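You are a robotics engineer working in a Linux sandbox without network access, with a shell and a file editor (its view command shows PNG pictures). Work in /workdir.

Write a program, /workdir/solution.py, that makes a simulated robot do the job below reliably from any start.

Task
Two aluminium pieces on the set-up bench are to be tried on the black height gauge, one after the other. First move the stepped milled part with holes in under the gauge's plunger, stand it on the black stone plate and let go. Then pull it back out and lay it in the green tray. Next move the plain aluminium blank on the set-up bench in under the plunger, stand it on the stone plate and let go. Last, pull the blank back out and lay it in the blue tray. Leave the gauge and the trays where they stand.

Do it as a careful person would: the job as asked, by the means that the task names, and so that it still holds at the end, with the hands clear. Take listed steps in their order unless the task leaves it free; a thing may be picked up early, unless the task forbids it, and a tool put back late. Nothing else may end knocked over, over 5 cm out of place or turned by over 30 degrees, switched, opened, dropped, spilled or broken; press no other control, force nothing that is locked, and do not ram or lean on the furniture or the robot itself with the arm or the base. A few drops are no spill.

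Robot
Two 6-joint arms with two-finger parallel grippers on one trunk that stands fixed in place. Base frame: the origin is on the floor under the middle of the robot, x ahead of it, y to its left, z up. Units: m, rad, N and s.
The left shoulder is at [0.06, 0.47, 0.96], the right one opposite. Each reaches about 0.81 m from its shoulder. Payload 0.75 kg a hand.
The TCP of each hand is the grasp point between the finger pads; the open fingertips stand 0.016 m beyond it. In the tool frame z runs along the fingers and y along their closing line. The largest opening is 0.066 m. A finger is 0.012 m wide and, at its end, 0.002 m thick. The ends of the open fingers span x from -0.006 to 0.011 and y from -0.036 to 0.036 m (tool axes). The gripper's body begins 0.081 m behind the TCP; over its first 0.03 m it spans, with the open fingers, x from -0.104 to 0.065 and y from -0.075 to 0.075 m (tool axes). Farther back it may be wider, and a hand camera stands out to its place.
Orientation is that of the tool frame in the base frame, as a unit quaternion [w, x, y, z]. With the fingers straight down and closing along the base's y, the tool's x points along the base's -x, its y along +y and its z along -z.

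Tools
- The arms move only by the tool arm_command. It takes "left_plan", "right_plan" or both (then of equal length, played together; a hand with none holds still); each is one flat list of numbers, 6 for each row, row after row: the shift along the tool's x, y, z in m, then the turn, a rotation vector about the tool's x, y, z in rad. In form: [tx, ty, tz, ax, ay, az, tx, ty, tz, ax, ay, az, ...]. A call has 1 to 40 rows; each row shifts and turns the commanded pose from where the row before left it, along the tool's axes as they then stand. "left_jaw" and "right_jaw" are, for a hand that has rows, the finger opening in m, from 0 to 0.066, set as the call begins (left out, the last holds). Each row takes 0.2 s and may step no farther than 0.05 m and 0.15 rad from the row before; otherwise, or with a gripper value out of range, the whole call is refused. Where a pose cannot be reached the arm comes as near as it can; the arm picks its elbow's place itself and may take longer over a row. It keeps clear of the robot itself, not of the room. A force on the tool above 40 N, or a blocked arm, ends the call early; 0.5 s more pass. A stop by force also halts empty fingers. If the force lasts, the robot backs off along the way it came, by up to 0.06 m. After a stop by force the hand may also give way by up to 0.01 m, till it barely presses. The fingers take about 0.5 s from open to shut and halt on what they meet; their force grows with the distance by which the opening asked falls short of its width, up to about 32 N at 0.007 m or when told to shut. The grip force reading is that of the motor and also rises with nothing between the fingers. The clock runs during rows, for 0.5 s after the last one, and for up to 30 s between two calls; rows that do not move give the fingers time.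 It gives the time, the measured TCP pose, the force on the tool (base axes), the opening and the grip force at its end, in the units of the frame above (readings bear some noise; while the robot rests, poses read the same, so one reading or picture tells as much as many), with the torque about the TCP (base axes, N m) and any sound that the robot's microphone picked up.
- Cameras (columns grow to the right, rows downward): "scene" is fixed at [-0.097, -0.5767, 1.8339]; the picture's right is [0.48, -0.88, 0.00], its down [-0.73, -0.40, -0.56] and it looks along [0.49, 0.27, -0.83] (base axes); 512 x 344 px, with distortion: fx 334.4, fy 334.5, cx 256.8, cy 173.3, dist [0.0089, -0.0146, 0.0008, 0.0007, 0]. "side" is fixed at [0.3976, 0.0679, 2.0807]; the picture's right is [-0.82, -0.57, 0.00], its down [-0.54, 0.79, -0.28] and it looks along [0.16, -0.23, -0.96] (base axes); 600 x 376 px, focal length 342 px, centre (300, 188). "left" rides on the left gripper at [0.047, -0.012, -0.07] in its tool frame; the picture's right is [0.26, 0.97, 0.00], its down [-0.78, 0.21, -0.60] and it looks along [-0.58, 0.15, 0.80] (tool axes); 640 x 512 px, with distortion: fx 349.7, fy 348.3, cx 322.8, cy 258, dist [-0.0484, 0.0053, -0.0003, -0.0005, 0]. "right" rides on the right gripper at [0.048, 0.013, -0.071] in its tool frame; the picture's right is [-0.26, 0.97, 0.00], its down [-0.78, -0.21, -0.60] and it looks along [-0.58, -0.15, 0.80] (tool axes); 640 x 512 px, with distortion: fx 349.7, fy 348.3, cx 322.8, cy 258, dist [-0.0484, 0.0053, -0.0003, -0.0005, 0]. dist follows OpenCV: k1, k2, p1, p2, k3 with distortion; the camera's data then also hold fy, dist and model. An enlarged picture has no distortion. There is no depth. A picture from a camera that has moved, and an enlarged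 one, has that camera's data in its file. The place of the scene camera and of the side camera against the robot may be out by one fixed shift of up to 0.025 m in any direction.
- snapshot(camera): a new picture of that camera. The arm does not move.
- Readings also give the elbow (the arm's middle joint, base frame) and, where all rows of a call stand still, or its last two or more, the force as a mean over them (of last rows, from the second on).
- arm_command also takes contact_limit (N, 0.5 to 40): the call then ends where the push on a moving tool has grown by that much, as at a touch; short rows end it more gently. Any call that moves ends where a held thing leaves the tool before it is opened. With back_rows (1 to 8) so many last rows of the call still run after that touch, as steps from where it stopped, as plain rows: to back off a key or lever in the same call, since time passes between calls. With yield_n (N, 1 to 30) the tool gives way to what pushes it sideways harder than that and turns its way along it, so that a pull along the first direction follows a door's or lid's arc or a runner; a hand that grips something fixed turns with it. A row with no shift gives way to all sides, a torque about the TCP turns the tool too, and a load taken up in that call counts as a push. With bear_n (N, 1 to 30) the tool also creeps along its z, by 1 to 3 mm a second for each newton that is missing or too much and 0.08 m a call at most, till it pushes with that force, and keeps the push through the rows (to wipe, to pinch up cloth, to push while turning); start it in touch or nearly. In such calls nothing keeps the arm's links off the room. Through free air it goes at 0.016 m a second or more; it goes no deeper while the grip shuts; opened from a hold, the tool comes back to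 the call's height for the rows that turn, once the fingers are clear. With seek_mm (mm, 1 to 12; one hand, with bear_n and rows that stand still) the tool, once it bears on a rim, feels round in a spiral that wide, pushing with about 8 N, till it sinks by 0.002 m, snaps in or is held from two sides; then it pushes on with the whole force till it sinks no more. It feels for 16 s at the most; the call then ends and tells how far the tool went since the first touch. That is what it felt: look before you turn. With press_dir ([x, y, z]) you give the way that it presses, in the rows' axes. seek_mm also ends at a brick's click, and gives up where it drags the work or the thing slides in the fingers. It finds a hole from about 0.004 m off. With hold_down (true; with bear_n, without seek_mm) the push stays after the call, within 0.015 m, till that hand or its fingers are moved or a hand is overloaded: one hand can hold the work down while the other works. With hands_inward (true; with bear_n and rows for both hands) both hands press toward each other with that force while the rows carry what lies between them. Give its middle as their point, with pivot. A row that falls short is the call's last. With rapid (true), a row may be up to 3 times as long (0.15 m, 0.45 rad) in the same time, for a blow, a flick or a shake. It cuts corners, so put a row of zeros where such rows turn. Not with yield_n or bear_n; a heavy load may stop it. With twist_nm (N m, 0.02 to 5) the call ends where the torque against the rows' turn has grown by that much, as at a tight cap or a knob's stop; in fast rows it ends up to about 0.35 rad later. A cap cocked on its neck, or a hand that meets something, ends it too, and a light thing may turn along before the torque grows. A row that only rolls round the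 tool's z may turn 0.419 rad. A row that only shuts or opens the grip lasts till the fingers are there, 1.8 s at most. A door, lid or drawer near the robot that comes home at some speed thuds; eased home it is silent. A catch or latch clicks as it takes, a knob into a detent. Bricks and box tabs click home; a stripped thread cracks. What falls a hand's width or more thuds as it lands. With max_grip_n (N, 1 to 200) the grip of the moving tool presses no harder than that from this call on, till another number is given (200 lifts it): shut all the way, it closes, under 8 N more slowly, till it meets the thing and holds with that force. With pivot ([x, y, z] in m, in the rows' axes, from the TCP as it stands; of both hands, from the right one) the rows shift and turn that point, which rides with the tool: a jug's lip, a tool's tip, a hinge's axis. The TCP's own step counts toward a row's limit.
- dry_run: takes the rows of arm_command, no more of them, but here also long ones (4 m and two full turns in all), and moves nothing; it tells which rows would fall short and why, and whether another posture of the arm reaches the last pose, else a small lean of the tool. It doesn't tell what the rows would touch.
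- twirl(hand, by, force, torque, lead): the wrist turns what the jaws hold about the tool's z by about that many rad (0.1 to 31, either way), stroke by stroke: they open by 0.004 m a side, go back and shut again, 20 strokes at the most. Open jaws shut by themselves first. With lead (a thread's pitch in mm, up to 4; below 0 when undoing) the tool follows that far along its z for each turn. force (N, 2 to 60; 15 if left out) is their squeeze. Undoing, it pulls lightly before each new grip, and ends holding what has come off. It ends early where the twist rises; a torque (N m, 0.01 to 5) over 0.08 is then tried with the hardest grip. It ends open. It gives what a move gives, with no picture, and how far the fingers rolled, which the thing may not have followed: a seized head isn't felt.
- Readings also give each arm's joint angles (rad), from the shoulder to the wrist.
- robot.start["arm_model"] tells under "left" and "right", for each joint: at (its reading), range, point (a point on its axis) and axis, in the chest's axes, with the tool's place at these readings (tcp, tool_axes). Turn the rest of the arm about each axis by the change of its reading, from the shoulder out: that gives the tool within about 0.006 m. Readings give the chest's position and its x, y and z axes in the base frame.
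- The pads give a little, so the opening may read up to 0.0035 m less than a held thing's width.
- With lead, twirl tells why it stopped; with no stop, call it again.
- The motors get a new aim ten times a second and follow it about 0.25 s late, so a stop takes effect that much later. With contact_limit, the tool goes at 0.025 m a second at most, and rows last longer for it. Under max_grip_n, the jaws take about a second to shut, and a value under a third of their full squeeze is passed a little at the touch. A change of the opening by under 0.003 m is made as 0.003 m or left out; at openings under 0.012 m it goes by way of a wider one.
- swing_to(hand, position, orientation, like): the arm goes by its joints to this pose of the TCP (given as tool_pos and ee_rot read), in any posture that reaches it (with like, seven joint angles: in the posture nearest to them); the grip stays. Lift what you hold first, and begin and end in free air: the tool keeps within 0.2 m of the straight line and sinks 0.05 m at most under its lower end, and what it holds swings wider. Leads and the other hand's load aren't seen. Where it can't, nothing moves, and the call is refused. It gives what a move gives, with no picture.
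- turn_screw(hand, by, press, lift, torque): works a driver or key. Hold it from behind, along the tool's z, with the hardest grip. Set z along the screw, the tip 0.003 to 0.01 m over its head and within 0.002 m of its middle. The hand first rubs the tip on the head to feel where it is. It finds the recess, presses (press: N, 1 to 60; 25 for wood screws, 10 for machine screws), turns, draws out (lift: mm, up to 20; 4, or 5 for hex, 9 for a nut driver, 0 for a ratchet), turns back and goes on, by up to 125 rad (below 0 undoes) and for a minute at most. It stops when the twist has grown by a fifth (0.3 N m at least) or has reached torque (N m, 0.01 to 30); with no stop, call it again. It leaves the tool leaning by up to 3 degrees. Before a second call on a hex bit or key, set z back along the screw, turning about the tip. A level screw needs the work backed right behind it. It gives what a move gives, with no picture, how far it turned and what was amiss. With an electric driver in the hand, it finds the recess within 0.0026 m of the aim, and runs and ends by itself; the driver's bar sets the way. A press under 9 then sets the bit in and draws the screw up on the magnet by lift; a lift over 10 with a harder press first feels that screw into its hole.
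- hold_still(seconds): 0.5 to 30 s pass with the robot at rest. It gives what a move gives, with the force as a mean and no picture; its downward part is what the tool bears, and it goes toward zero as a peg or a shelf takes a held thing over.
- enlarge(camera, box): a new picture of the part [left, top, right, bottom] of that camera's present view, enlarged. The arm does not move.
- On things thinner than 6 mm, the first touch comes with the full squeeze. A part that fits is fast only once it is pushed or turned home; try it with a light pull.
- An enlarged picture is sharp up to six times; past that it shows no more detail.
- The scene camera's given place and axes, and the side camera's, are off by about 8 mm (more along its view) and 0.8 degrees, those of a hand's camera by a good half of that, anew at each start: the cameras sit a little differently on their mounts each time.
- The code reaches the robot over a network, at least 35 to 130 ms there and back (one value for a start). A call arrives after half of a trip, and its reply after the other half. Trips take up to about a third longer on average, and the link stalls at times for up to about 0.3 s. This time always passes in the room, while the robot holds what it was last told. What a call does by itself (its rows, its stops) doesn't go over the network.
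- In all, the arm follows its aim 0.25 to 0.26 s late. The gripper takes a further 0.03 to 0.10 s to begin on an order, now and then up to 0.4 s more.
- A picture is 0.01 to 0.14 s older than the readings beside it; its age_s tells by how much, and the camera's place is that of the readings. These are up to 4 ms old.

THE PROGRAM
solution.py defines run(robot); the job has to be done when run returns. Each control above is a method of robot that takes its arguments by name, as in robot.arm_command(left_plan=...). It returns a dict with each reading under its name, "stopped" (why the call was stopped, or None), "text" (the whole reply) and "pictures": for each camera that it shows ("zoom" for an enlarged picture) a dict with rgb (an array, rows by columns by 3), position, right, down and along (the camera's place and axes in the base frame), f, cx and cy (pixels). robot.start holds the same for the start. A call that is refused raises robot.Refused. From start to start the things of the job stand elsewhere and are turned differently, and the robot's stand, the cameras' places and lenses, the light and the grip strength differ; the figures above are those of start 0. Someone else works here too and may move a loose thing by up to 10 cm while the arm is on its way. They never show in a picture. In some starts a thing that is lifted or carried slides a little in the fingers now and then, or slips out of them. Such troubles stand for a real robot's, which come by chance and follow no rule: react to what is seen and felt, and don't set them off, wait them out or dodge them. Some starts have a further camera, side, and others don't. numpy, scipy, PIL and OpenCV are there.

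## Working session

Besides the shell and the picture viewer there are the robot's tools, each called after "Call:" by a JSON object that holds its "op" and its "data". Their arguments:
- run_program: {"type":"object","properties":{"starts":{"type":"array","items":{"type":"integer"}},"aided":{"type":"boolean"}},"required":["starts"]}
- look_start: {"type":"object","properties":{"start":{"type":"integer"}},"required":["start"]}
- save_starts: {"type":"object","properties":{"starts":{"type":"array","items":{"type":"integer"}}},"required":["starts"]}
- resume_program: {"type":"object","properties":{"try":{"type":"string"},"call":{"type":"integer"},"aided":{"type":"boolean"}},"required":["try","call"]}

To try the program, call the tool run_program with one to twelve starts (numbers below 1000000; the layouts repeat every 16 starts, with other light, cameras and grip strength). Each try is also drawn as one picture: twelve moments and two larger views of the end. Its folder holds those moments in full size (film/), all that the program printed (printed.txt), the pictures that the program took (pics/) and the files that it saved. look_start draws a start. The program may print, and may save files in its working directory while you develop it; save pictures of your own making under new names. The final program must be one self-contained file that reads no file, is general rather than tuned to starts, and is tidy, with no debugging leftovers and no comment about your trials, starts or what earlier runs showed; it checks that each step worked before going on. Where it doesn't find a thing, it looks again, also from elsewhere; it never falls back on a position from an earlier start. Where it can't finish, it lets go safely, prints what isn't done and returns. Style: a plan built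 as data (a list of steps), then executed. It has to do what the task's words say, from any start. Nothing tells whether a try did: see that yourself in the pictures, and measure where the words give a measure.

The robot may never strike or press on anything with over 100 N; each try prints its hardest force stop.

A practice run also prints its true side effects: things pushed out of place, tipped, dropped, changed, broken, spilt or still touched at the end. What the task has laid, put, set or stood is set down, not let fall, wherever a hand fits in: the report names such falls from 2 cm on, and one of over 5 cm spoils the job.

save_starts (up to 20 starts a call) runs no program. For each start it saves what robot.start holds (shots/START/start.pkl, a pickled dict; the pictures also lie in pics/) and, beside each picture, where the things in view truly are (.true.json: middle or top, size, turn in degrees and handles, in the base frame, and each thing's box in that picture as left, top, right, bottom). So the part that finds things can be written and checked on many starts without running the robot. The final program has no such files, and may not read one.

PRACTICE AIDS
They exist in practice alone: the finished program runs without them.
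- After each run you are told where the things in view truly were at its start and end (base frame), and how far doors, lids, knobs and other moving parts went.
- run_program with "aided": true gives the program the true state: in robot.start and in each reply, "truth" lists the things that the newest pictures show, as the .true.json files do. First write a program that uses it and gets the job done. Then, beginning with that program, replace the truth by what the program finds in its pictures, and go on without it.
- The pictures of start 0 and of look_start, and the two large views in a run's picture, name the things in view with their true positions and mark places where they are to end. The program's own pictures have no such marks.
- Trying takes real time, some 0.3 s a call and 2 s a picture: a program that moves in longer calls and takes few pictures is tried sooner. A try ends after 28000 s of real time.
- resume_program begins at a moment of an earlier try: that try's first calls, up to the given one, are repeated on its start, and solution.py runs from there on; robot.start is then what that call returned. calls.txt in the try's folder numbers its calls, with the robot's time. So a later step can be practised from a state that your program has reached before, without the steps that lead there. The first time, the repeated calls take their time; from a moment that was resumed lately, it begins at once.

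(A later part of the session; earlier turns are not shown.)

```bash
cd /workdir && ls -la . src && cat src/a_geometry.py
```

```text
.:
total 168
drwxr-xr-x  8 agent agent  4096 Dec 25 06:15 .
drwxr-xr-x 22 root  root   4096 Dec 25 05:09 ..
-rw-r--r--  1 agent agent   644 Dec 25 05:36 an1.py
-rw-r--r--  1 agent agent   530 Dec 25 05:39 an2.py
-rw-r--r--  1 agent agent   744 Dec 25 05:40 an3.py
-rw-r--r--  1 agent agent  1177 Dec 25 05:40 an4.py
-rw-r--r--  1 agent agent   794 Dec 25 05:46 an5.py
-rw-r--r--  1 agent agent 40475 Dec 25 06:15 cal.pkl
-rw-r--r--  1 agent agent  3802 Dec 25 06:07 dev.py
-rw-r--r--  1 agent agent  1366 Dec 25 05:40 kin.py
-rw-r--r--  1 agent agent  2524 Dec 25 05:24 m2.py
-rw-r--r--  1 agent agent   934 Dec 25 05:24 meas.py
drwxr-xr-x  2 agent agent  4096 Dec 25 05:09 pics
drwxr-xr-x 20 agent agent  4096 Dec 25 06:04 runs
drwxr-xr-x 18 agent agent  4096 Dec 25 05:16 shots
-rw-r--r--  1 agent agent   827 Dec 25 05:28 show.py
-rw-r--r--  1 agent agent 10294 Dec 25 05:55 solution.py
drwxr-xr-x  2 agent agent  4096 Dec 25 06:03 src
drwxr-xr-x  3 agent agent  4096 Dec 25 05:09 start0
-rw-r--r--  1 agent agent   707 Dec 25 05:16 summ.py
-rw-r--r--  1 agent agent   568 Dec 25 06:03 t1.py
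-rw-r--r--  1 agent agent   679 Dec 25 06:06 t2.py
-rw-r--r--  1 agent agent  1223 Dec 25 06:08 t3.py
-rw-r--r--  1 agent agent  1549 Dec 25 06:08 t4.py
-rw-r--r--  1 agent agent   465 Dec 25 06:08 t5.py
-rw-r--r--  1 agent agent  1451 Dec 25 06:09 t6.py
-rw-r--r--  1 agent agent  2579 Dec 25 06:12 t7.py
-rw-r--r--  1 agent agent   735 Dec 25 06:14 t8.py
-rw-r--r--  1 agent agent  1095 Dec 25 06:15 t9.py
drwxr-xr-x  2 agent agent  4096 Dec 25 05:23 v

src:
total 64
drwxr-xr-x 2 agent agent  4096 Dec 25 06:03 .
drwxr-xr-x 8 agent agent  4096 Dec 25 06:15 ..
-rw-r--r-- 1 agent agent  4049 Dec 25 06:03 a_geometry.py
-rw-r--r-- 1 agent agent  5873 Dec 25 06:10 b_shapes.py
-rw-r--r-- 1 agent agent 12732 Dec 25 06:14 c_vision.py
-rw-r--r-- 1 agent agent   938 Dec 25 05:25 e1.py
-rw-r--r-- 1 agent agent  1072 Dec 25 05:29 e2.py
-rw-r--r-- 1 agent agent  3098 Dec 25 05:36 x0.py
-rw-r--r-- 1 agent agent  5134 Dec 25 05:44 x1.py
-rw-r--r-- 1 agent agent  6281 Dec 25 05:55 x2.py
from collections import namedtuple

import cv2
import numpy as np
from scipy.spatial.transform import Rotation

# --------------------------------------------------------------------------
# Frames: 4 x 4 matrices
# --------------------------------------------------------------------------

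UP = np.array([0.0, 0.0, 1.0])


def frame(rotation=None, position=(0.0, 0.0, 0.0)):
    result = np.eye(4)
    if rotation is not None:
        result[:3, :3] = rotation
    result[:3, 3] = position
    return result


def turn(vector):
    return Rotation.from_rotvec(vector).as_matrix()


def turn_vector(rotation):
    return Rotation.from_matrix(rotation).as_rotvec()


def turn_z(angle):
    c, s = np.cos(angle), np.sin(angle)
    return np.array([[c, -s, 0.0], [s, c, 0.0], [0.0, 0.0, 1.0]])


def turn_y(angle):
    c, s = np.cos(angle), np.sin(angle)
    return np.array([[c, 0.0, s], [0.0, 1.0, 0.0], [-s, 0.0, c]])


def inverse(pose):
    return frame(pose[:3, :3].T, -pose[:3, :3].T @ pose[:3, 3])


def apply(pose, points):
    return np.asarray(points) @ pose[:3, :3].T + pose[:3, 3]


def shifted(pose, shift):
    return frame(pose[:3, :3], pose[:3, 3] + shift)


def nudged(pose, change):
    """The pose shifted by change[:3] and turned on the spot by change[3:]."""
    return frame(turn(change[3:]) @ pose[:3, :3], pose[:3, 3] + change[:3])


def difference(pose, origin):
    """The change that nudges origin onto pose."""
    return np.r_[pose[:3, 3] - origin[:3, 3], turn_vector(pose[:3, :3] @ origin[:3, :3].T)]


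def level(heading):
    return np.array([np.cos(heading), np.sin(heading), 0.0])


def bearing(vector):
    return np.arctan2(vector[1], vector[0])


def wrapped(angle):
    return (angle + np.pi) % (2 * np.pi) - np.pi


def tool_pose(position, heading, dip):
    """Fingers pointing along heading and down by dip, closing on a level line."""
    return frame(turn_z(heading) @ turn_y(np.pi / 2 + dip), position)


def straight(start, end, step, spin=0.08):
    """Evenly spaced poses on the straight way from start (left out) to end."""
    change = difference(end, start)
    count = int(max(np.linalg.norm(change[:3]) / step, np.linalg.norm(change[3:]) / spin)) + 1
    return [nudged(start, change * (i + 1) / count) for i in range(count)]


class Chain:
    """Kinematics of one arm: waist, shoulder, elbow and a three-axis wrist."""

    LOW = np.array([-1.6, -0.6, 0.0, -2.9, 0.2, -2.9])
    HIGH = np.array([1.6, 1.37, 2.5, 2.9, 2.1, 2.9])

    def __init__(self, model, chest):
        shoulder, elbow, wrist = (np.array(model["point"][i]) for i in (1, 3, 5))
        self.shoulder = shoulder + chest
        self.upper = np.linalg.norm(elbow - shoulder)
        self.fore = np.linalg.norm(wrist - elbow)
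        self.hand = np.linalg.norm(model["tcp"] - wrist)

    def pose(self, joints):
        waist, lean, bend, roll, pitch, twist = joints
        forearm = turn_z(waist) @ turn_y(lean + bend)
        rotation = forearm @ turn_z(roll) @ turn_y(pitch) @ turn_z(twist)
        return frame(rotation, self.elbow(joints) + forearm[:, 2] * self.fore + rotation[:, 2] * self.hand)

    def elbow(self, joints):
        return self.shoulder + (np.sin(joints[1]) * level(joints[0]) + np.cos(joints[1]) * UP) * self.upper

    def joints(self, pose):
        """Joints for a pose, elbow up; out of reach, the elbow comes out straight."""
        wrist = pose[:3, 3] - pose[:3, 2] * self.hand - self.shoulder
        waist = bearing(wrist)
        cosine = (wrist @ wrist - self.upper ** 2 - self.fore ** 2) / (2 * self.upper * self.fore)
        bend = np.arccos(np.clip(cosine, -1.0, 1.0))
        lean = (np.arctan2(np.hypot(wrist[0], wrist[1]), wrist[2])
                - np.arctan2(self.fore * np.sin(bend), self.upper + self.fore * np.cos(bend)))
        rest = (turn_z(waist) @ turn_y(lean + bend)).T @ pose[:3, :3]
        return np.array([waist, lean, bend, np.arctan2(rest[1, 2], rest[0, 2]),
                         np.arccos(np.clip(rest[2, 2], -1.0, 1.0)), np.arctan2(rest[2, 1], -rest[2, 0])])
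```

```bash
cd /workdir && cat src/b_shapes.py src/c_vision.py
```

```text
# --------------------------------------------------------------------------
# Shapes of the things
# --------------------------------------------------------------------------

BENCH = 0.85
TRAY_FLOOR = 0.004
PLATE_TOP = 0.04


def box(x, y, z):
    """A box between the given (low, high) bounds, as centre, half size and corner radius."""
    bounds = np.array([x, y, z], float)
    return np.r_[bounds.mean(1), (bounds[:, 1] - bounds[:, 0]) / 2, 0.0]


def block(width, length, bottom, top):
    return box((-length / 2, length / 2), (-width / 2, width / 2), (bottom, top))


def post(x, y, radius, bottom, top):
    return np.array([x, y, (bottom + top) / 2, radius, radius, (top - bottom) / 2, radius])


def distance_to(solids, points):
    """How far each point is from the nearest of the solids; below zero inside."""
    out = np.abs(points[..., None, :] - solids[:, :3]) - solids[:, 3:6]
    flat = out[..., :2] + solids[:, 6:]
    side = np.linalg.norm(np.maximum(flat, 0), axis=-1) + np.minimum(flat.max(-1), 0) - solids[:, 6]
    high = out[..., 2]
    return (np.hypot(np.maximum(side, 0), np.maximum(high, 0)) + np.minimum(np.maximum(side, high), 0)).min(-1)


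def edge(start, end, spacing, faces=None, radius=0.0):
    """Rows for short bits of an edge: place, extent, the normals of the faces there, and an outline's offset."""
    count = max(1, round(np.linalg.norm(end - start) / spacing))
    step = (end - start) / count
    faces = np.zeros(6) if faces is None else np.ravel(faces)
    return [np.r_[start + step * (i + 0.5), step, faces, radius] for i in range(count)]


def edges_of(solids, spacing, trim=0.0):
    rows, axes = [], np.eye(3)
    for solid in solids:
        centre, half, radius = solid[:3], solid[3:6], solid[6]
        for along in range(3):
            run = axes[along] * (half[along] - trim)
            if radius == 0 and half[along] > trim + 0.002:
                for a, b in ((1, 1), (1, -1), (-1, 1), (-1, -1)):
                    faces = a * axes[along - 1], b * axes[along - 2]
                    middle = centre + (faces[0] + faces[1]) * half
                    rows += edge(middle - run, middle + run, spacing, faces)
        if radius:
            run = UP * half[2]
            for side in (radius, -radius):
                rows += edge(centre - run, centre + run, spacing, radius=side)
    return np.array(rows)


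class Body:
    """A rigid thing: solids to keep clear of, edges to find it by, and its pose, with the origin at its foot."""

    def __init__(self, name, solids, edges):
        self.name, self.solids, self.pose = name, np.array(solids), None
        self.edges = edges[distance_to(self.solids, edges[:, :3]) + np.abs(edges[:, 12]) > -0.001]

    @property
    def place(self):
        return self.pose[:3, 3]

    def distance(self, points):
        return distance_to(self.solids, apply(inverse(self.pose), points))


class Piece(Body):
    """A work piece, long along its x; the last of its solids is the one to grip."""

    def __init__(self, name, solids):
        super().__init__(name, solids, edges_of(solids, 0.005))
        self.length, self.width = 2 * self.solids[-1, 3:5]
        self.height = self.solids[-1, 2] + self.solids[-1, 5]


def milled_part():
    lugs = [box(sorted((side * 0.0295, side * 0.038)), (-0.0155, 0.0155), (0.0065, 0.0135)) for side in (1, -1)]
    return Piece("milled part", [block(0.05, 0.08, 0.0, 0.0065), *lugs, block(0.028, 0.055, 0.0065, 0.038)])


def blank():
    return Piece("blank", [block(0.05, 0.08, 0.0, 0.04)])


def tray(name):
    walls = [box((-0.124, 0.124), sorted((side * 0.107, side * 0.114)), (0.0, 0.021)) for side in (1, -1)]
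    walls += [box(sorted((side * 0.117, side * 0.124)), (-0.114, 0.114), (0.0, 0.021)) for side in (1, -1)]
    return Body(name, walls, edges_of([block(0.229, 0.249, 0.0, 0.021)], 0.01, trim=0.012))


def height_gauge():
    """The origin lies under the plunger, and y runs from there to the column."""
    plate = box((-0.075, 0.075), (-0.065, 0.135), (0.0, PLATE_TOP))
    head = box((-0.029, 0.029), (-0.0145, 0.0145), (0.181, 0.2505))
    arm = box((-0.018, 0.018), (0.0145, 0.124), (0.204, 0.2345))
    column, aerial = post(0.0, 0.106, 0.014, PLATE_TOP, 0.29), post(0.024, 0.008, 0.0025, 0.251, 0.275)
    clamp = box((-0.045, -0.018), (0.096, 0.116), (0.21, 0.23))
    button = box((-0.007, 0.007), (-0.021, -0.0145), (0.187, 0.201))
    plunger = [post(0.0, 0.0, 0.004, 0.072, 0.181), post(0.0, 0.0, 0.004, 0.251, 0.273),
               post(0.0, 0.0, 0.012, 0.283, 0.301)]
    edges = np.vstack([edges_of([plate, column, aerial, *plunger], 0.007), edges_of([head, arm], 0.007, trim=0.006)])
    return Body("gauge", [plate, head, arm, column, aerial, clamp, button, *plunger], edges)


def finger_corners(gap, side):
    """Corners of a finger in the tool frame: the tip, then the blade 56 mm behind it, then the root."""
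    corners = np.array([(-0.0008, 0.0, 0.016), (0.0092, 0.0, 0.016), (0.0092, 0.0017, 0.016),
                        (-0.0191, 0.0046, -0.04), (0.0206, 0.0046, -0.04), (0.0206, 0.0252, -0.04),
                        (-0.028, 0.006, -0.066), (0.02, 0.006, -0.058)])
    return (corners + (0.0, gap / 2, 0.0)) * (1, side, 1)


def fingers(gap):
    """The edges of both fingers that their own camera sees, those of the window in each blade included."""
    rows = []
    for side in (1, -1):
        window = np.array([(0.0034, 0.0015, -0.0022), (0.0112, 0.0046, -0.04), (-0.0092, 0.0046, -0.04)])
        corners = np.vstack([finger_corners(gap, side), (window + (0.0, gap / 2, 0.0)) * (1, side, 1)])
        for a, b in ((0, 1), (0, 3), (1, 4), (2, 5), (8, 9), (8, 10)):
            rows += edge(corners[a], corners[b], 0.003)
    body = Body("fingers", [box((-0.03, 0.03), (-0.075, 0.075), (-0.111, -0.081))], np.array(rows))
    body.pose = np.eye(4)
    return body


# --------------------------------------------------------------------------
# Finding shapes in pictures by their edges
# --------------------------------------------------------------------------

def camera_pose(picture):
    axes = np.column_stack([picture["right"], picture["down"], picture["along"]])
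    return frame(Rotation.from_matrix(axes).as_matrix(), picture["position"])


def look_up(image, pixels):
    pixels = pixels.astype(np.float32)
    return cv2.remap(image, pixels[..., 0], pixels[..., 1], cv2.INTER_LINEAR)


class View:
    """A picture freed of distortion, the run of its edges, and the camera's pose."""

    def __init__(self, picture, pose, scale=1.0):
        self.pose = pose
        lens = np.array([[picture["f"], 0, picture["cx"]], [0, picture.get("fy", picture["f"]), picture["cy"]], [0, 0, 1]])
        square = np.array([lens[0], [0, picture["f"], picture["cy"]], lens[2]])
        rgb = cv2.undistort(picture["rgb"], lens, np.array(picture.get("dist", np.zeros(5))), None, square)
        rgb = cv2.resize(rgb.astype(np.float32), None, fx=scale, fy=scale, interpolation=cv2.INTER_AREA)
        self.focal = picture["f"] * scale
        self.centre = ((lens[:2, 2] + 0.5) * scale - 0.5).astype(np.float32)
        self.image = cv2.GaussianBlur(rgb, (0, 0), 0.9)
        self.free = np.zeros(rgb.shape[:2], np.float32)
        self.free[4:-4, 4:-4] = 1.0
        detail = self.image - cv2.GaussianBlur(self.image, (0, 0), 4.0) * 0.5
        dx, dy = (cv2.Sobel(detail, cv2.CV_32F, i, 1 - i, scale=0.125) for i in (1, 0))
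        xx, yy, xy = (cv2.GaussianBlur((a * b).mean(2), (0, 0), 1.2) for a, b in ((dx, dx), (dy, dy), (dx, dy)))
        self.noise = max(float(np.sqrt(np.percentile(xx + yy, 30))), 0.1)
        self.grain = np.dstack([xx - yy, 2 * xy]) / (xx + yy + (2.5 * self.noise) ** 2)[..., None]

    def pixels(self, points):
        seen = apply(inverse(self.pose), points)
        return seen[..., :2] / np.maximum(seen[..., 2:], 0.005) * self.focal + self.centre

    def on_level(self, pixels, height):
        """Where the rays through the pixels meet a level plane."""
        rays = np.c_[(pixels - self.centre) / self.focal, np.ones(len(pixels))] @ self.pose[:3, :3].T
        return self.pose[:3, 3] + rays * (height - self.pose[2, 3]) / np.minimum(rays[:, 2:], -1e-3)

    def cover(self, points, margin=5):
        """Leave the part of the picture behind these points out of account."""
        hull = cv2.convexHull(self.pixels(points).astype(np.int32))
        cv2.fillConvexPoly(self.free, hull, 0.0)
        cv2.polylines(self.free, [hull], True, 0.0, 2 * margin)

    def draw(self, edges, poses):
        """Pixel, normal, length and depth of each bit of edge, for poses given in the camera's frame."""
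        edges, poses = edges.astype(np.float32), poses.astype(np.float32)
        x, y, z = np.moveaxis(poses[:, :3, :3] @ edges[:, :3].T + poses[:, :3, 3:], 1, 0)
        dx, dy, dz = np.moveaxis(poses[:, :3, :3] @ edges[:, 3:6].T, 1, 0)
        eye = -np.einsum("nij,ni->nj", poses[:, :3, :3], poses[:, :3, 3])
        faces = [eye @ face.T >= (edges[:, :3] * face).sum(1) for face in (edges[:, 6:9], edges[:, 9:12])]
        shown = (faces[0] | faces[1]) & (z > 0.02)
        z = np.maximum(z, 0.02)
        nx, ny = y / z * dz - dy, dx - x / z * dz
        length = np.hypot(nx, ny) + 1e-9
        nx, ny = nx / length, ny / length
        scale = self.focal / z
        offset = edges[:, 12] * np.sqrt(1 + ((nx * x + ny * y) / z) ** 2)
        pixel = np.dstack([(x + nx * offset) * scale, (y + ny * offset) * scale]) + self.centre
        return pixel, np.dstack([nx, ny]), length * scale * shown, z

    def agreement(self, grain, pixel, normal):
        """1 where the picture has an edge across the normal, -1 where it has one along it."""
        found = look_up(grain, pixel)
        nx, ny = normal[..., 0], normal[..., 1]
        return found[..., 0] * (nx * nx - ny * ny) + found[..., 1] * 2 * nx * ny

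    def rough_scores(self, edges, poses, blur):
        grain = cv2.GaussianBlur(self.grain * self.free[..., None], (0, 0), blur)
        edges = edges[::len(edges) // 110 + 1]
        scores = []
        for batch in np.array_split(poses, len(poses) // 1000 + 1):
            pixel, normal, length, _ = self.draw(edges, batch)
            length = np.minimum(length, 20.0)
            scores.append((self.agreement(grain, pixel, normal) * length).sum(1) / (length.sum(1) + 1e-6))
        return np.concatenate(scores)

    def nearest_edges(self, pixel, normal, reach):
        """For each pixel, how far along its normal the likeliest edge lies, and how clear that edge is."""
        across = np.arange(-reach - 2, reach + 3)
        spots = pixel[:, None] + across[:, None] * normal[:, None]
        along = normal[:, None, ::-1] * (1, -1)
        profile = np.mean([look_up(self.image, spots + along * k) for k in (-4, -2, 0, 2, 4)], axis=0)
        slope = np.sqrt(((profile[:, 2:] - profile[:, :-2]) ** 2).mean(2)) / 2
        before, here, after = slope[:, :-2], slope[:, 1:-1], slope[:, 2:]
        agreement = np.maximum(self.agreement(self.grain, spots[:, 2:-2], normal[:, None]), 0)
        clear = (here >= before) * (here > after) * np.sqrt(agreement) * here / (here + 3 * self.noise)
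        best = np.argmax(clear * np.exp(-(across[2:-2] / reach) ** 2), axis=1)
        pick = np.arange(len(pixel)), best
        fraction = (after - before)[pick] / (2 * (2 * here - before - after)[pick] + 1e-6)
        return best - reach + np.clip(fraction, -0.5, 0.5), clear[pick]


def hidden(points, eye, bodies, margin):
    """Which of the points lie behind a solid of the bodies, given as (body, pose)."""
    result = np.zeros(len(points), bool)
    for body, pose in bodies:
        start, end = apply(inverse(pose), points)[:, None], apply(inverse(pose), eye)
        half = body.solids[:, 3:6] - 0.15 * body.solids[:, 6:] - 0.0007
        way = end - start + 1e-9
        low, high = ((body.solids[:, :3] + side * half - start) / way for side in (-1, 1))
        enter, leave = np.minimum(low, high).max(2), np.maximum(low, high).min(2)
        result |= ((enter < leave) & (enter > 0) & (enter < 1)
                   & (enter * np.linalg.norm(way, axis=2) > margin[:, None])).any(1)
    return result


def shown_edges(view, camera, body, pose, bodies):
    """The bits of a body's edges that are in plain view: rows, world points, pixels, normals, lengths, depths."""
    pixel, normal, length, depth = (part[0] for part in view.draw(body.edges, (inverse(camera) @ pose)[None]))
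    points = apply(pose, body.edges[:, :3])
    keep = (length > 0.5) & (look_up(view.free, pixel[None])[0] > 0.9)
    keep &= ~hidden(points, camera[:3, 3], bodies, 1.5 * np.abs(body.edges[:, 12]))
    return [part[keep] for part in (body.edges, points, pixel, normal, np.minimum(length, 20.0), depth)]


Fit = namedtuple("Fit", "camera pose quality strain")


def support(view, camera, body, pose, bodies):
    """A body's shown edges: their rows, their lengths, and how well the picture bears each out."""
    edges, _, pixel, normal, length, _ = shown_edges(view, camera, body, pose, bodies)
    if len(edges) == 0:
        return edges, length, length
    miss, clear = view.nearest_edges(pixel, normal, 2)
    return edges, length, np.minimum(clear / 0.4, 1.0) * np.exp(-(miss / 2.0) ** 2)


def body_quality(view, camera, body, pose, bodies):
    """The share of the body's edges that is found, marked down for a missing side or for being out of sight."""
    edges, length, found = support(view, camera, body, pose, bodies)
    whole = np.minimum(view.draw(body.edges, (inverse(camera) @ pose)[None])[2], 20.0).sum()
    sides = [(edges[:, 3 + axis] != 0) & (edges[:, 1 - axis] * sign > 0) for axis in (0, 1) for sign in (1, -1)]
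    shares = [np.average(found[side], weights=length[side]) for side in sides if length[side].sum() > 12]
    if len(shares) < 3:
        return 0.0
    return (0.6 * np.average(found, weights=length) + 0.4 * min(shares)) * min(1.0, length.sum() / whole / 0.6)


def refine(view, camera, pivot, doubt, landmarks, body=None, pose=None):
    """Draw the camera, and a body that slides and turns on its level, onto the picture's edges.

    doubt says how far the camera may shift, and turn about the pivot, from the view's own pose.
    """
    prior = np.r_[1 / np.square(doubt), 1e2, 1e2, 1.0]
    mount = frame(position=apply(inverse(view.pose), pivot))
    bodies = [(mark, mark.pose) for mark in landmarks]
    for reach in (10, 8, 6, 5, 4, 3, 2, 2):
        bodies = bodies[:len(landmarks)] + [(body, pose)] * (body is not None)
        change = np.r_[difference(camera @ mount, view.pose @ mount), 0.0, 0.0, 0.0]
        matrix, vector = np.diag(prior), -prior * change
        for thing, place in bodies:
            _, points, pixel, normal, length, depth = shown_edges(view, camera, thing, place, bodies)
            if len(points) == 0:
                continue
            miss, clear = view.nearest_edges(pixel, normal, reach)
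            slant = -((pixel - view.centre) * normal).sum(1)
            pull = np.c_[normal * view.focal, slant] / depth[:, None] @ camera[:3, :3].T
            slide = np.c_[pull[:, :2], np.cross(points - place[:3, 3], pull)[:, 2]] * (thing is body)
            slopes = np.c_[-pull, -np.cross(points - (camera @ mount)[:3, 3], pull), slide]
            weight = clear * length / 25 / (1 + (miss / (0.5 * reach)) ** 2) / (0.4 * reach) ** 2
            matrix += slopes.T @ (slopes * weight[:, None])
            vector += slopes.T @ (miss * weight)
        step = np.linalg.solve(matrix, vector)
        camera = nudged(camera @ mount, step[:6]) @ inverse(mount)
        if body is not None:
            pose = nudged(pose, np.r_[step[6:8], 0.0, 0.0, 0.0, step[8]])
    if body is not None:
        quality = body_quality(view, camera, body, pose, bodies)
    else:
        parts = [support(view, camera, *mark, bodies) for mark in bodies]
        quality = sum(part[1] @ part[2] for part in parts) / max(sum(part[1].sum() for part in parts), 200.0)
    return Fit(camera, pose, quality, change ** 2 @ prior)


def distinct(view, edges, poses, scores, count):
    """Indices of the best poses, leaving out those that look like a better one."""
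    order = np.argsort(-scores)[:400]
    pixel = view.draw(edges[::len(edges) // 20 + 1], poses[order])[0]
    chosen = []
    for i in range(len(order)):
        if len(chosen) < count and all(np.abs(pixel[i] - pixel[k]).mean() > 5 for k in chosen):
            chosen.append(i)
    return order[chosen]


def worth(fit):
    return fit.quality - 0.004 * fit.strain


def moved_world(view, pivot, changes):
    """The world in the camera's frame, for each of many shifts and turns about the pivot."""
    poses = np.tile(np.eye(4), (len(changes), 1, 1))
    poses[:, :3, :3] = turn(changes[:, 3:])
    poses[:, :3, 3] = pivot - poses[:, :3, :3] @ pivot + changes[:, :3]
    return inverse(view.pose) @ poses


def find_camera(view, pivot, doubt, landmarks):
    """The camera's pose from the landmarks in view; None if too little of them shows."""
    bodies = [(mark, mark.pose) for mark in landmarks]
    rows = []
    for mark in landmarks:
        edges, points = shown_edges(view, view.pose, mark, mark.pose, bodies)[:2]
        rows.append(np.c_[points, edges[:, 3:6] @ mark.pose[:3, :3].T, np.zeros((len(edges), 6)), edges[:, 12]])
    edges = np.vstack(rows)
    if len(edges) < 15:
        return None
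    dice = np.random.default_rng(0)
    changes, fits = dice.normal(size=(40000, 6)) * doubt, []
    poses = moved_world(view, pivot, changes)
    for start in changes[distinct(view, edges, poses, view.rough_scores(edges, poses, 4.0), 8)]:
        for spread, blur in ((0.4, 3.0), (0.15, 2.0)):
            near = start + dice.normal(size=(1500, 6)) * doubt * spread
            start = near[np.argmax(view.rough_scores(edges, moved_world(view, pivot, near), blur))]
        fits.append(refine(view, inverse(moved_world(view, pivot, start[None])[0]), pivot, doubt, landmarks))
    return max(fits, key=worth)


def find_body(view, camera, pivot, doubt, landmarks, body, spots, yaws):
    """The best fit of an upright body with its foot near one of the spots, at one of the yaws."""
    poses = np.tile(np.eye(4), (len(spots), len(yaws), 1, 1))
    poses[..., :3, :3], poses[..., :3, 3] = turn(np.outer(yaws, UP)), spots[:, None]
    poses = poses.reshape(-1, 4, 4)
    seen = inverse(camera) @ poses
    scores = view.rough_scores(body.edges, seen, 2.5)
    return max((refine(view, camera, pivot, doubt, landmarks, body, poses[i])
                for i in distinct(view, body.edges, seen, scores, 8)), key=worth)
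```

```bash
cd /workdir && cat src/x2.py dev.py
```

```text
import pickle
np.set_printoptions(precision=1,suppress=True,linewidth=200)
class Arm:
    PLAY=np.array([3,21,9,3,4,3])*1e-3
    def __init__(s,robot,side,LOG):
        s.robot,s.side,s.LOG=robot,side,LOG
        s.chain=Chain(robot.start['arm_model'][side],np.array(robot.start['chest position']))
        s.read(robot.start); s.aim=s.pose.copy(); s.centre=np.array([0,-20,-4,0,0,0])*1e-3; s.slack=np.zeros(6)
    def read(s,r):
        w,x,y,z=r[s.side+'_ee_rot']; s.pose=frame(Rotation.from_quat([x,y,z,w]).as_matrix(),r[s.side+'_tool_pos']); s.q=s.chain.joints(s.pose); s.r=r
    def follow(s,qs,quiet=False,**k):
        aim=s.aim; at=s.q.copy(); slack=np.clip((s.chain.joints(aim)-s.q-s.centre)/s.PLAY,-1,1); rows=[]; q0=s.q; moved=np.zeros(6)
        def add(q):
            nonlocal aim
            for nxt in straight(aim,s.chain.pose(q),0.045,0.14):
                d=inverse(aim)@nxt; rows.append(np.r_[d[:3,3],turn_vector(d[:3,:3])]); aim=nxt
        for i,q in enumerate(qs):
            mv=np.abs(q-at)>0.0015; new=np.where(mv,np.sign(q-at),slack)
            if i==0 and abs(new[1]-slack[1])>.5: add(at+s.centre+new*s.PLAY)
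            moved=np.where(new!=slack,0,moved)+np.where(mv,np.abs(q-at),0)
            slack=new; at=np.where(mv,q,at); add(at+s.centre+slack*s.PLAY)
        for i in range(0,len(rows),40):
            r=s.robot.arm_command(**{s.side+'_plan':np.concatenate(rows[i:i+40]).tolist()},**k)
            if r['stopped']: break
        s.read(r); s.aim=aim
        bad=[v for kk,v in r.items() if 'reach' in kk]
        if r['stopped'] or bad: s.aim=s.pose.copy(); print('STOP',r['stopped'],bad)
        else:
            e=s.chain.joints(aim)-s.q
            s.centre=np.where(moved>0.01,e-slack*s.PLAY,np.clip(s.centre,e-s.PLAY,e+s.PLAY))
            s.LOG.append(('move',s.side,slack,moved,e,s.q,difference(s.pose,s.chain.pose(qs[-1])),r[s.side+'_wrist_force']))
    def line(s,T,step=0.02,**k): s.follow([s.chain.joints(p) for p in straight(s.pose,T,step)],**k)
    def sweep(s,q,**k):
        n=int(np.max(np.abs(q-s.q)/[.07,.06,.09,.15,.12,.15]))+2
        s.follow([s.q+(q-s.q)*(.5-.5*np.cos(np.pi*(i+1)/n)) for i in range(n)],**k)
    def go(s,T): s.sweep(s.chain.joints(T))
    def snap(s,tag):
        r=s.robot.snapshot(camera=s.side); s.LOG.append(('hand',s.side,tag,r['pictures'][s.side],s.pose,s.r[s.side+'_finger_gap'],r.get('truth')))
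def zoom(robot,LOG,cam,P,k,tag):
    if cam not in robot.start['pictures']: return
    c=robot.start['pictures'][cam]; d=np.asarray(P)-c['position']; z=d@c['along']; H,W=c['rgb'].shape[:2]
    u=np.array([c['cx']+c['f']*(d@c['right'])/z, c['cy']+c['f']*(d@c['down'])/z]); h=np.array([W,H])/k/2; u=np.clip(u,h,[W,H]-h)
    r=robot.enlarge(camera=cam,box=[int(v) for v in np.r_[u-h,u+h]]); LOG.append(('zoom',cam,tag,r['pictures']['zoom'],r.get('truth')))
D=np.radians
def run(robot):
    LOG=[('start',robot.start)]; T={}
    def upd(tr):
        for t in reversed(tr or []): T[t['name']]=t
    upd(robot.start['truth'])
    G=np.array(T['gauge plate']['top']); Gr=np.array(T['green parts tray']['top']); Bl=np.array(T['blue blank tray'].get('top',T['blue blank tray'].get('centre')))
    P=lambda n: np.array(T[n]['centre'])
    R,L=Arm(robot,'right',LOG),Arm(robot,'left',LOG)
    for a in(R,L): q=a.q.copy(); q[0]=0; a.sweep(q)
    for a,y in((L,.47),(R,-.47)):
        Tp=tool_pose([.36,y,1.1],0,D(70)); a.go(Tp)
        x,yy,z,w=Rotation.from_matrix(a.aim[:3,:3]).as_quat()
        try:
            r=robot.swing_to(hand=a.side,position=a.aim[:3,3].tolist(),orientation=[w,x,yy,z]); q0=a.q; a.read(r); print('swing',(a.q-q0)*1e3,(a.chain.joints(a.aim)-a.q)*1e3, r['t'])
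        except robot.Refused as e: print('refused',e)
    for cam in('scene','side'):
        zoom(robot,LOG,cam,Bl,3,'blue'); zoom(robot,LOG,cam,Gr,3,'green'); zoom(robot,LOG,cam,G+[0,.03,.08],2.5,'gauge'); zoom(robot,LOG,cam,[.65,P('aluminium blank')[1],.87],3,'blank')
    def back(P,h,d,b,up=0): T=tool_pose(P,h,d); return shifted(T,-b*T[:3,2]+up*UP)
    def reach(a,T): q=a.chain.joints(T); return q[2]>.3 and q[4]>.25 and abs(q[3])<2.5
    def snap(a,tag): a.snap(tag); upd(LOG[-1][6])
    def first(a,Ts,tag,line=False):
        for T in Ts:
            if reach(a,T): (a.line if line else a.go)(T); snap(a,tag); return T
    def brg(a,p): return bearing(p-a.chain.shoulder)
    first(R,[back(G+[0,0,.03],brg(R,G)+D(-8),D(55),b) for b in(.16,.18,.2,.24)],'gauge far')
    first(R,[back(G+[0,0,.03],brg(R,G),D(45),b) for b in(.10,.12,.14,.16)],'gauge near',True)
    R.line(shifted(R.pose,-.06*R.pose[:3,2]+.03*UP))
    for n,tag in(('milled part','milled'),('aluminium blank','blank')):
        first(R,[back(P(n)+[0,0,.01],brg(R,P(n)),D(65),b,-.02) for b in(.15,.17,.2,.24)],tag+' far')
        for k in range(2):
            p=P(n); h=wrapped(2*(D(T[n]['yaw']+90)-brg(R,p)))/2+brg(R,p)
            Ts=[back(p*[1,1,0]+[0,0,.885],h-np.sign(h-brg(R,p))*D(s),D(d),b) for s in(0,15,30,60) for d in(55,45) for b in([.12],[.055])[k]]
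            first(R,Ts,tag+(' mid',' near')[k],k==1)
        R.line(shifted(R.pose,-.06*R.pose[:3,2]+.04*UP))
    zoom(robot,LOG,'scene',P('aluminium blank'),3,'blank')
    R.go(tool_pose([.62,-.42,1.1],0,D(10)))
    for cam in('scene','side'): zoom(robot,LOG,cam,R.pose[:3,3]-.09*R.pose[:3,2],5,'hand')
    LOG.append(('pose',R.pose))
    R.go(tool_pose([.36,-.47,1.1],0,D(70)))
    first(L,[back(Gr+[0,0,0],brg(L,Gr),D(65),.18,-.02)],'green')
    first(L,[back(G+[-.02,0,.03],D(-30),D(50),b) for b in(.15,.17,.2,.24)],'gauge far')
    K=G+.09*UP
    for d in(20,15,10):
        if reach(L,back(K,D(-28),D(d),0,.02)):
            L.go(back(K,D(-28),D(d),.07)); snap(L,'rod far')
            L.line(back(K,D(-28),D(d),0.002)); snap(L,'rod near')
            L.follow([L.q],left_jaw=0.0,max_grip_n=12); L.follow([L.q]*6); print('gap',L.r['left_finger_gap'],L.r['left_gripper_force'])
            z0=L.pose[2,3]; L.line(shifted(L.pose,.018*UP),step=.005); snap(L,'rod up'); print('rose',L.pose[2,3]-z0,T['gauge plunger']['now'])
            L.line(shifted(L.pose,-.018*UP),step=.005); L.follow([L.q]*4,left_jaw=0.05); L.line(back(K,D(-28),D(d),.07)); break
    pickle.dump(LOG,open('log.pkl','wb'))
    print('maxforce',max(round(float(np.linalg.norm(l[7]))) for l in LOG if l[0]=='move'))
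import pickle,glob,time,json,sys
for f in sorted(glob.glob('src/[a-w]_*.py')): exec(compile(open(f).read(),f,'exec'))
np.set_printoptions(precision=1,suppress=True,linewidth=200)
D=np.radians
def truth_poses(tr,T=None):
    T={} if T is None else T
    for t in tr or []:
        n=t['name']
        if n in('milled part','aluminium blank'): T[n.split()[-1] if n[0]=='a' else 'milled']=frame(turn_z(D(t['yaw']+90)),t['centre'][:2]+[t['foot_top_z'][0]])
        elif n=='gauge plate': T['gauge']=frame(turn_z(D(t['yaw']+90)),t['top'][:2]+[.85])
        elif 'tray' in n and 'top' in t and n.split()[0] in('blue','green'): T[n.split()[0]]=frame(turn_z(D(t['yaw'])),t['top'][:2]+[.85])
    return T
def bodies(T):
    B=dict(milled=milled_part(),blank=blank(),gauge=height_gauge(),blue=tray('blue'),green=tray('green'))
    for k in B: B[k].pose=T.get(k)
    return B
def overlay(view,camera,items,text='',k=1,flip=False,gamma=.7):
    im=(255*(np.clip(view.image[:,:,::-1],0,255)/255)**gamma).astype(np.uint8); im[view.free<.5]=im[view.free<.5]//2+np.uint8([0,0,50])
    im=cv2.resize(im,None,fx=k,fy=k,interpolation=cv2.INTER_CUBIC)
    for b,p in items:
        _,pts,px,n,l,d=shown_edges(view,camera,b,p,items)
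        if len(px)==0: continue
        m,c=view.nearest_edges(px,n,2)
        for u,mm,cc in zip(px,m,c): cv2.circle(im,tuple(int(v*16) for v in (u+.5)*k-.5),20,(0,255,0) if abs(mm)<1.6 and cc>.2 else (0,0,255),-1,cv2.LINE_AA,4)
    if flip: im=im[::-1,::-1].copy()
    cv2.putText(im,text,(4,18),0,.6,(0,255,255),2); return im
def sheet(ims,cols,w=480,name='v/a.png'):
    h=int(w*max(i.shape[0]/i.shape[1] for i in ims)); out=[]
    for im in ims:
        k=w/im.shape[1]; im=cv2.resize(im,(w,min(h,int(im.shape[0]*k))),interpolation=cv2.INTER_AREA); o=np.zeros((h,w,3),np.uint8); o[:im.shape[0]]=im; out.append(o)
    while len(out)%cols: out.append(out[0]*0)
    cv2.imwrite(name,np.vstack([np.hstack(out[i:i+cols]) for i in range(0,len(out),cols)]))
def entries(run):
    L=pickle.load(open(glob.glob(f'runs/{run}*')[0]+'/log.pkl','rb')); T=truth_poses(L[0][1]['truth'])
    for l in L:
        if l[0] in('hand','zoom'): T=truth_poses(l[-1],dict(T)); yield l,T
RUNS=sorted(r.split('/')[1] for r in glob.glob('runs/009*')+glob.glob('runs/01[01]*'))
def bundle(make,p,cases,sig=.003,iters=6,reaches=(4,3,2)):
    """cases: [view,camera,pivot,doubt,pose]; make(p)->Body"""
    p=np.array(p,float); p0=p.copy()
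    for it in range(iters):
        H=np.eye(len(p))/sig**2; g=(p0-p)/sig**2; Q=[]
        b=make(p); dE=[]
        for k in range(len(p)):
            q=p.copy(); q[k]+=1e-7; dE.append((make(q).edges-b.edges)/1e-7)
        for c in cases:
            v,cam,piv,doubt,pose=c; b.pose=pose
            f=refine(v,cam,piv,doubt,[b],reaches=reaches); c[1]=cam=f.camera; Q.append(f.quality)
            E=b.edges; b.edges=np.c_[E,np.arange(len(E))]
            e,pts,px,n,l,d=shown_edges(v,cam,b,pose,[(b,pose)]); b.edges=E; idx=e[:,13].astype(int)
            if len(idx)==0: continue
            reach=4 if it<iters//2 else 2
            m,cl=v.nearest_edges(px,n,reach); pull=np.c_[n*v.focal,-((px-v.centre)*n).sum(1)]/d[:,None]@cam[:3,:3].T
            mount=frame(position=apply(inverse(v.pose),piv))
            Jc=np.c_[-pull,-np.cross(pts-(cam@mount)[:3,3],pull)]
            Jp=np.array([((x[idx,:3]@pose[:3,:3].T)*pull).sum(1)+x[idx,12]*v.focal/d for x in dE]).T
            w=cl*l/25/(1+(m/(.5*reach))**2)/(.4*reach)**2
            ch=difference(cam@mount,v.pose@mount)
            A=Jc.T@(Jc*w[:,None])+np.diag(1/doubt**2); Bm=Jc.T@(Jp*w[:,None]); a=Jc.T@(m*w)-ch/doubt**2
            H+=Jp.T@(Jp*w[:,None])-Bm.T@np.linalg.solve(A,Bm); g+=Jp.T@(m*w)-Bm.T@np.linalg.solve(A,a)
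        p+=np.linalg.solve(H,g); print(it,np.mean(Q).round(3),(p*1e3).round(1))
    return p
```

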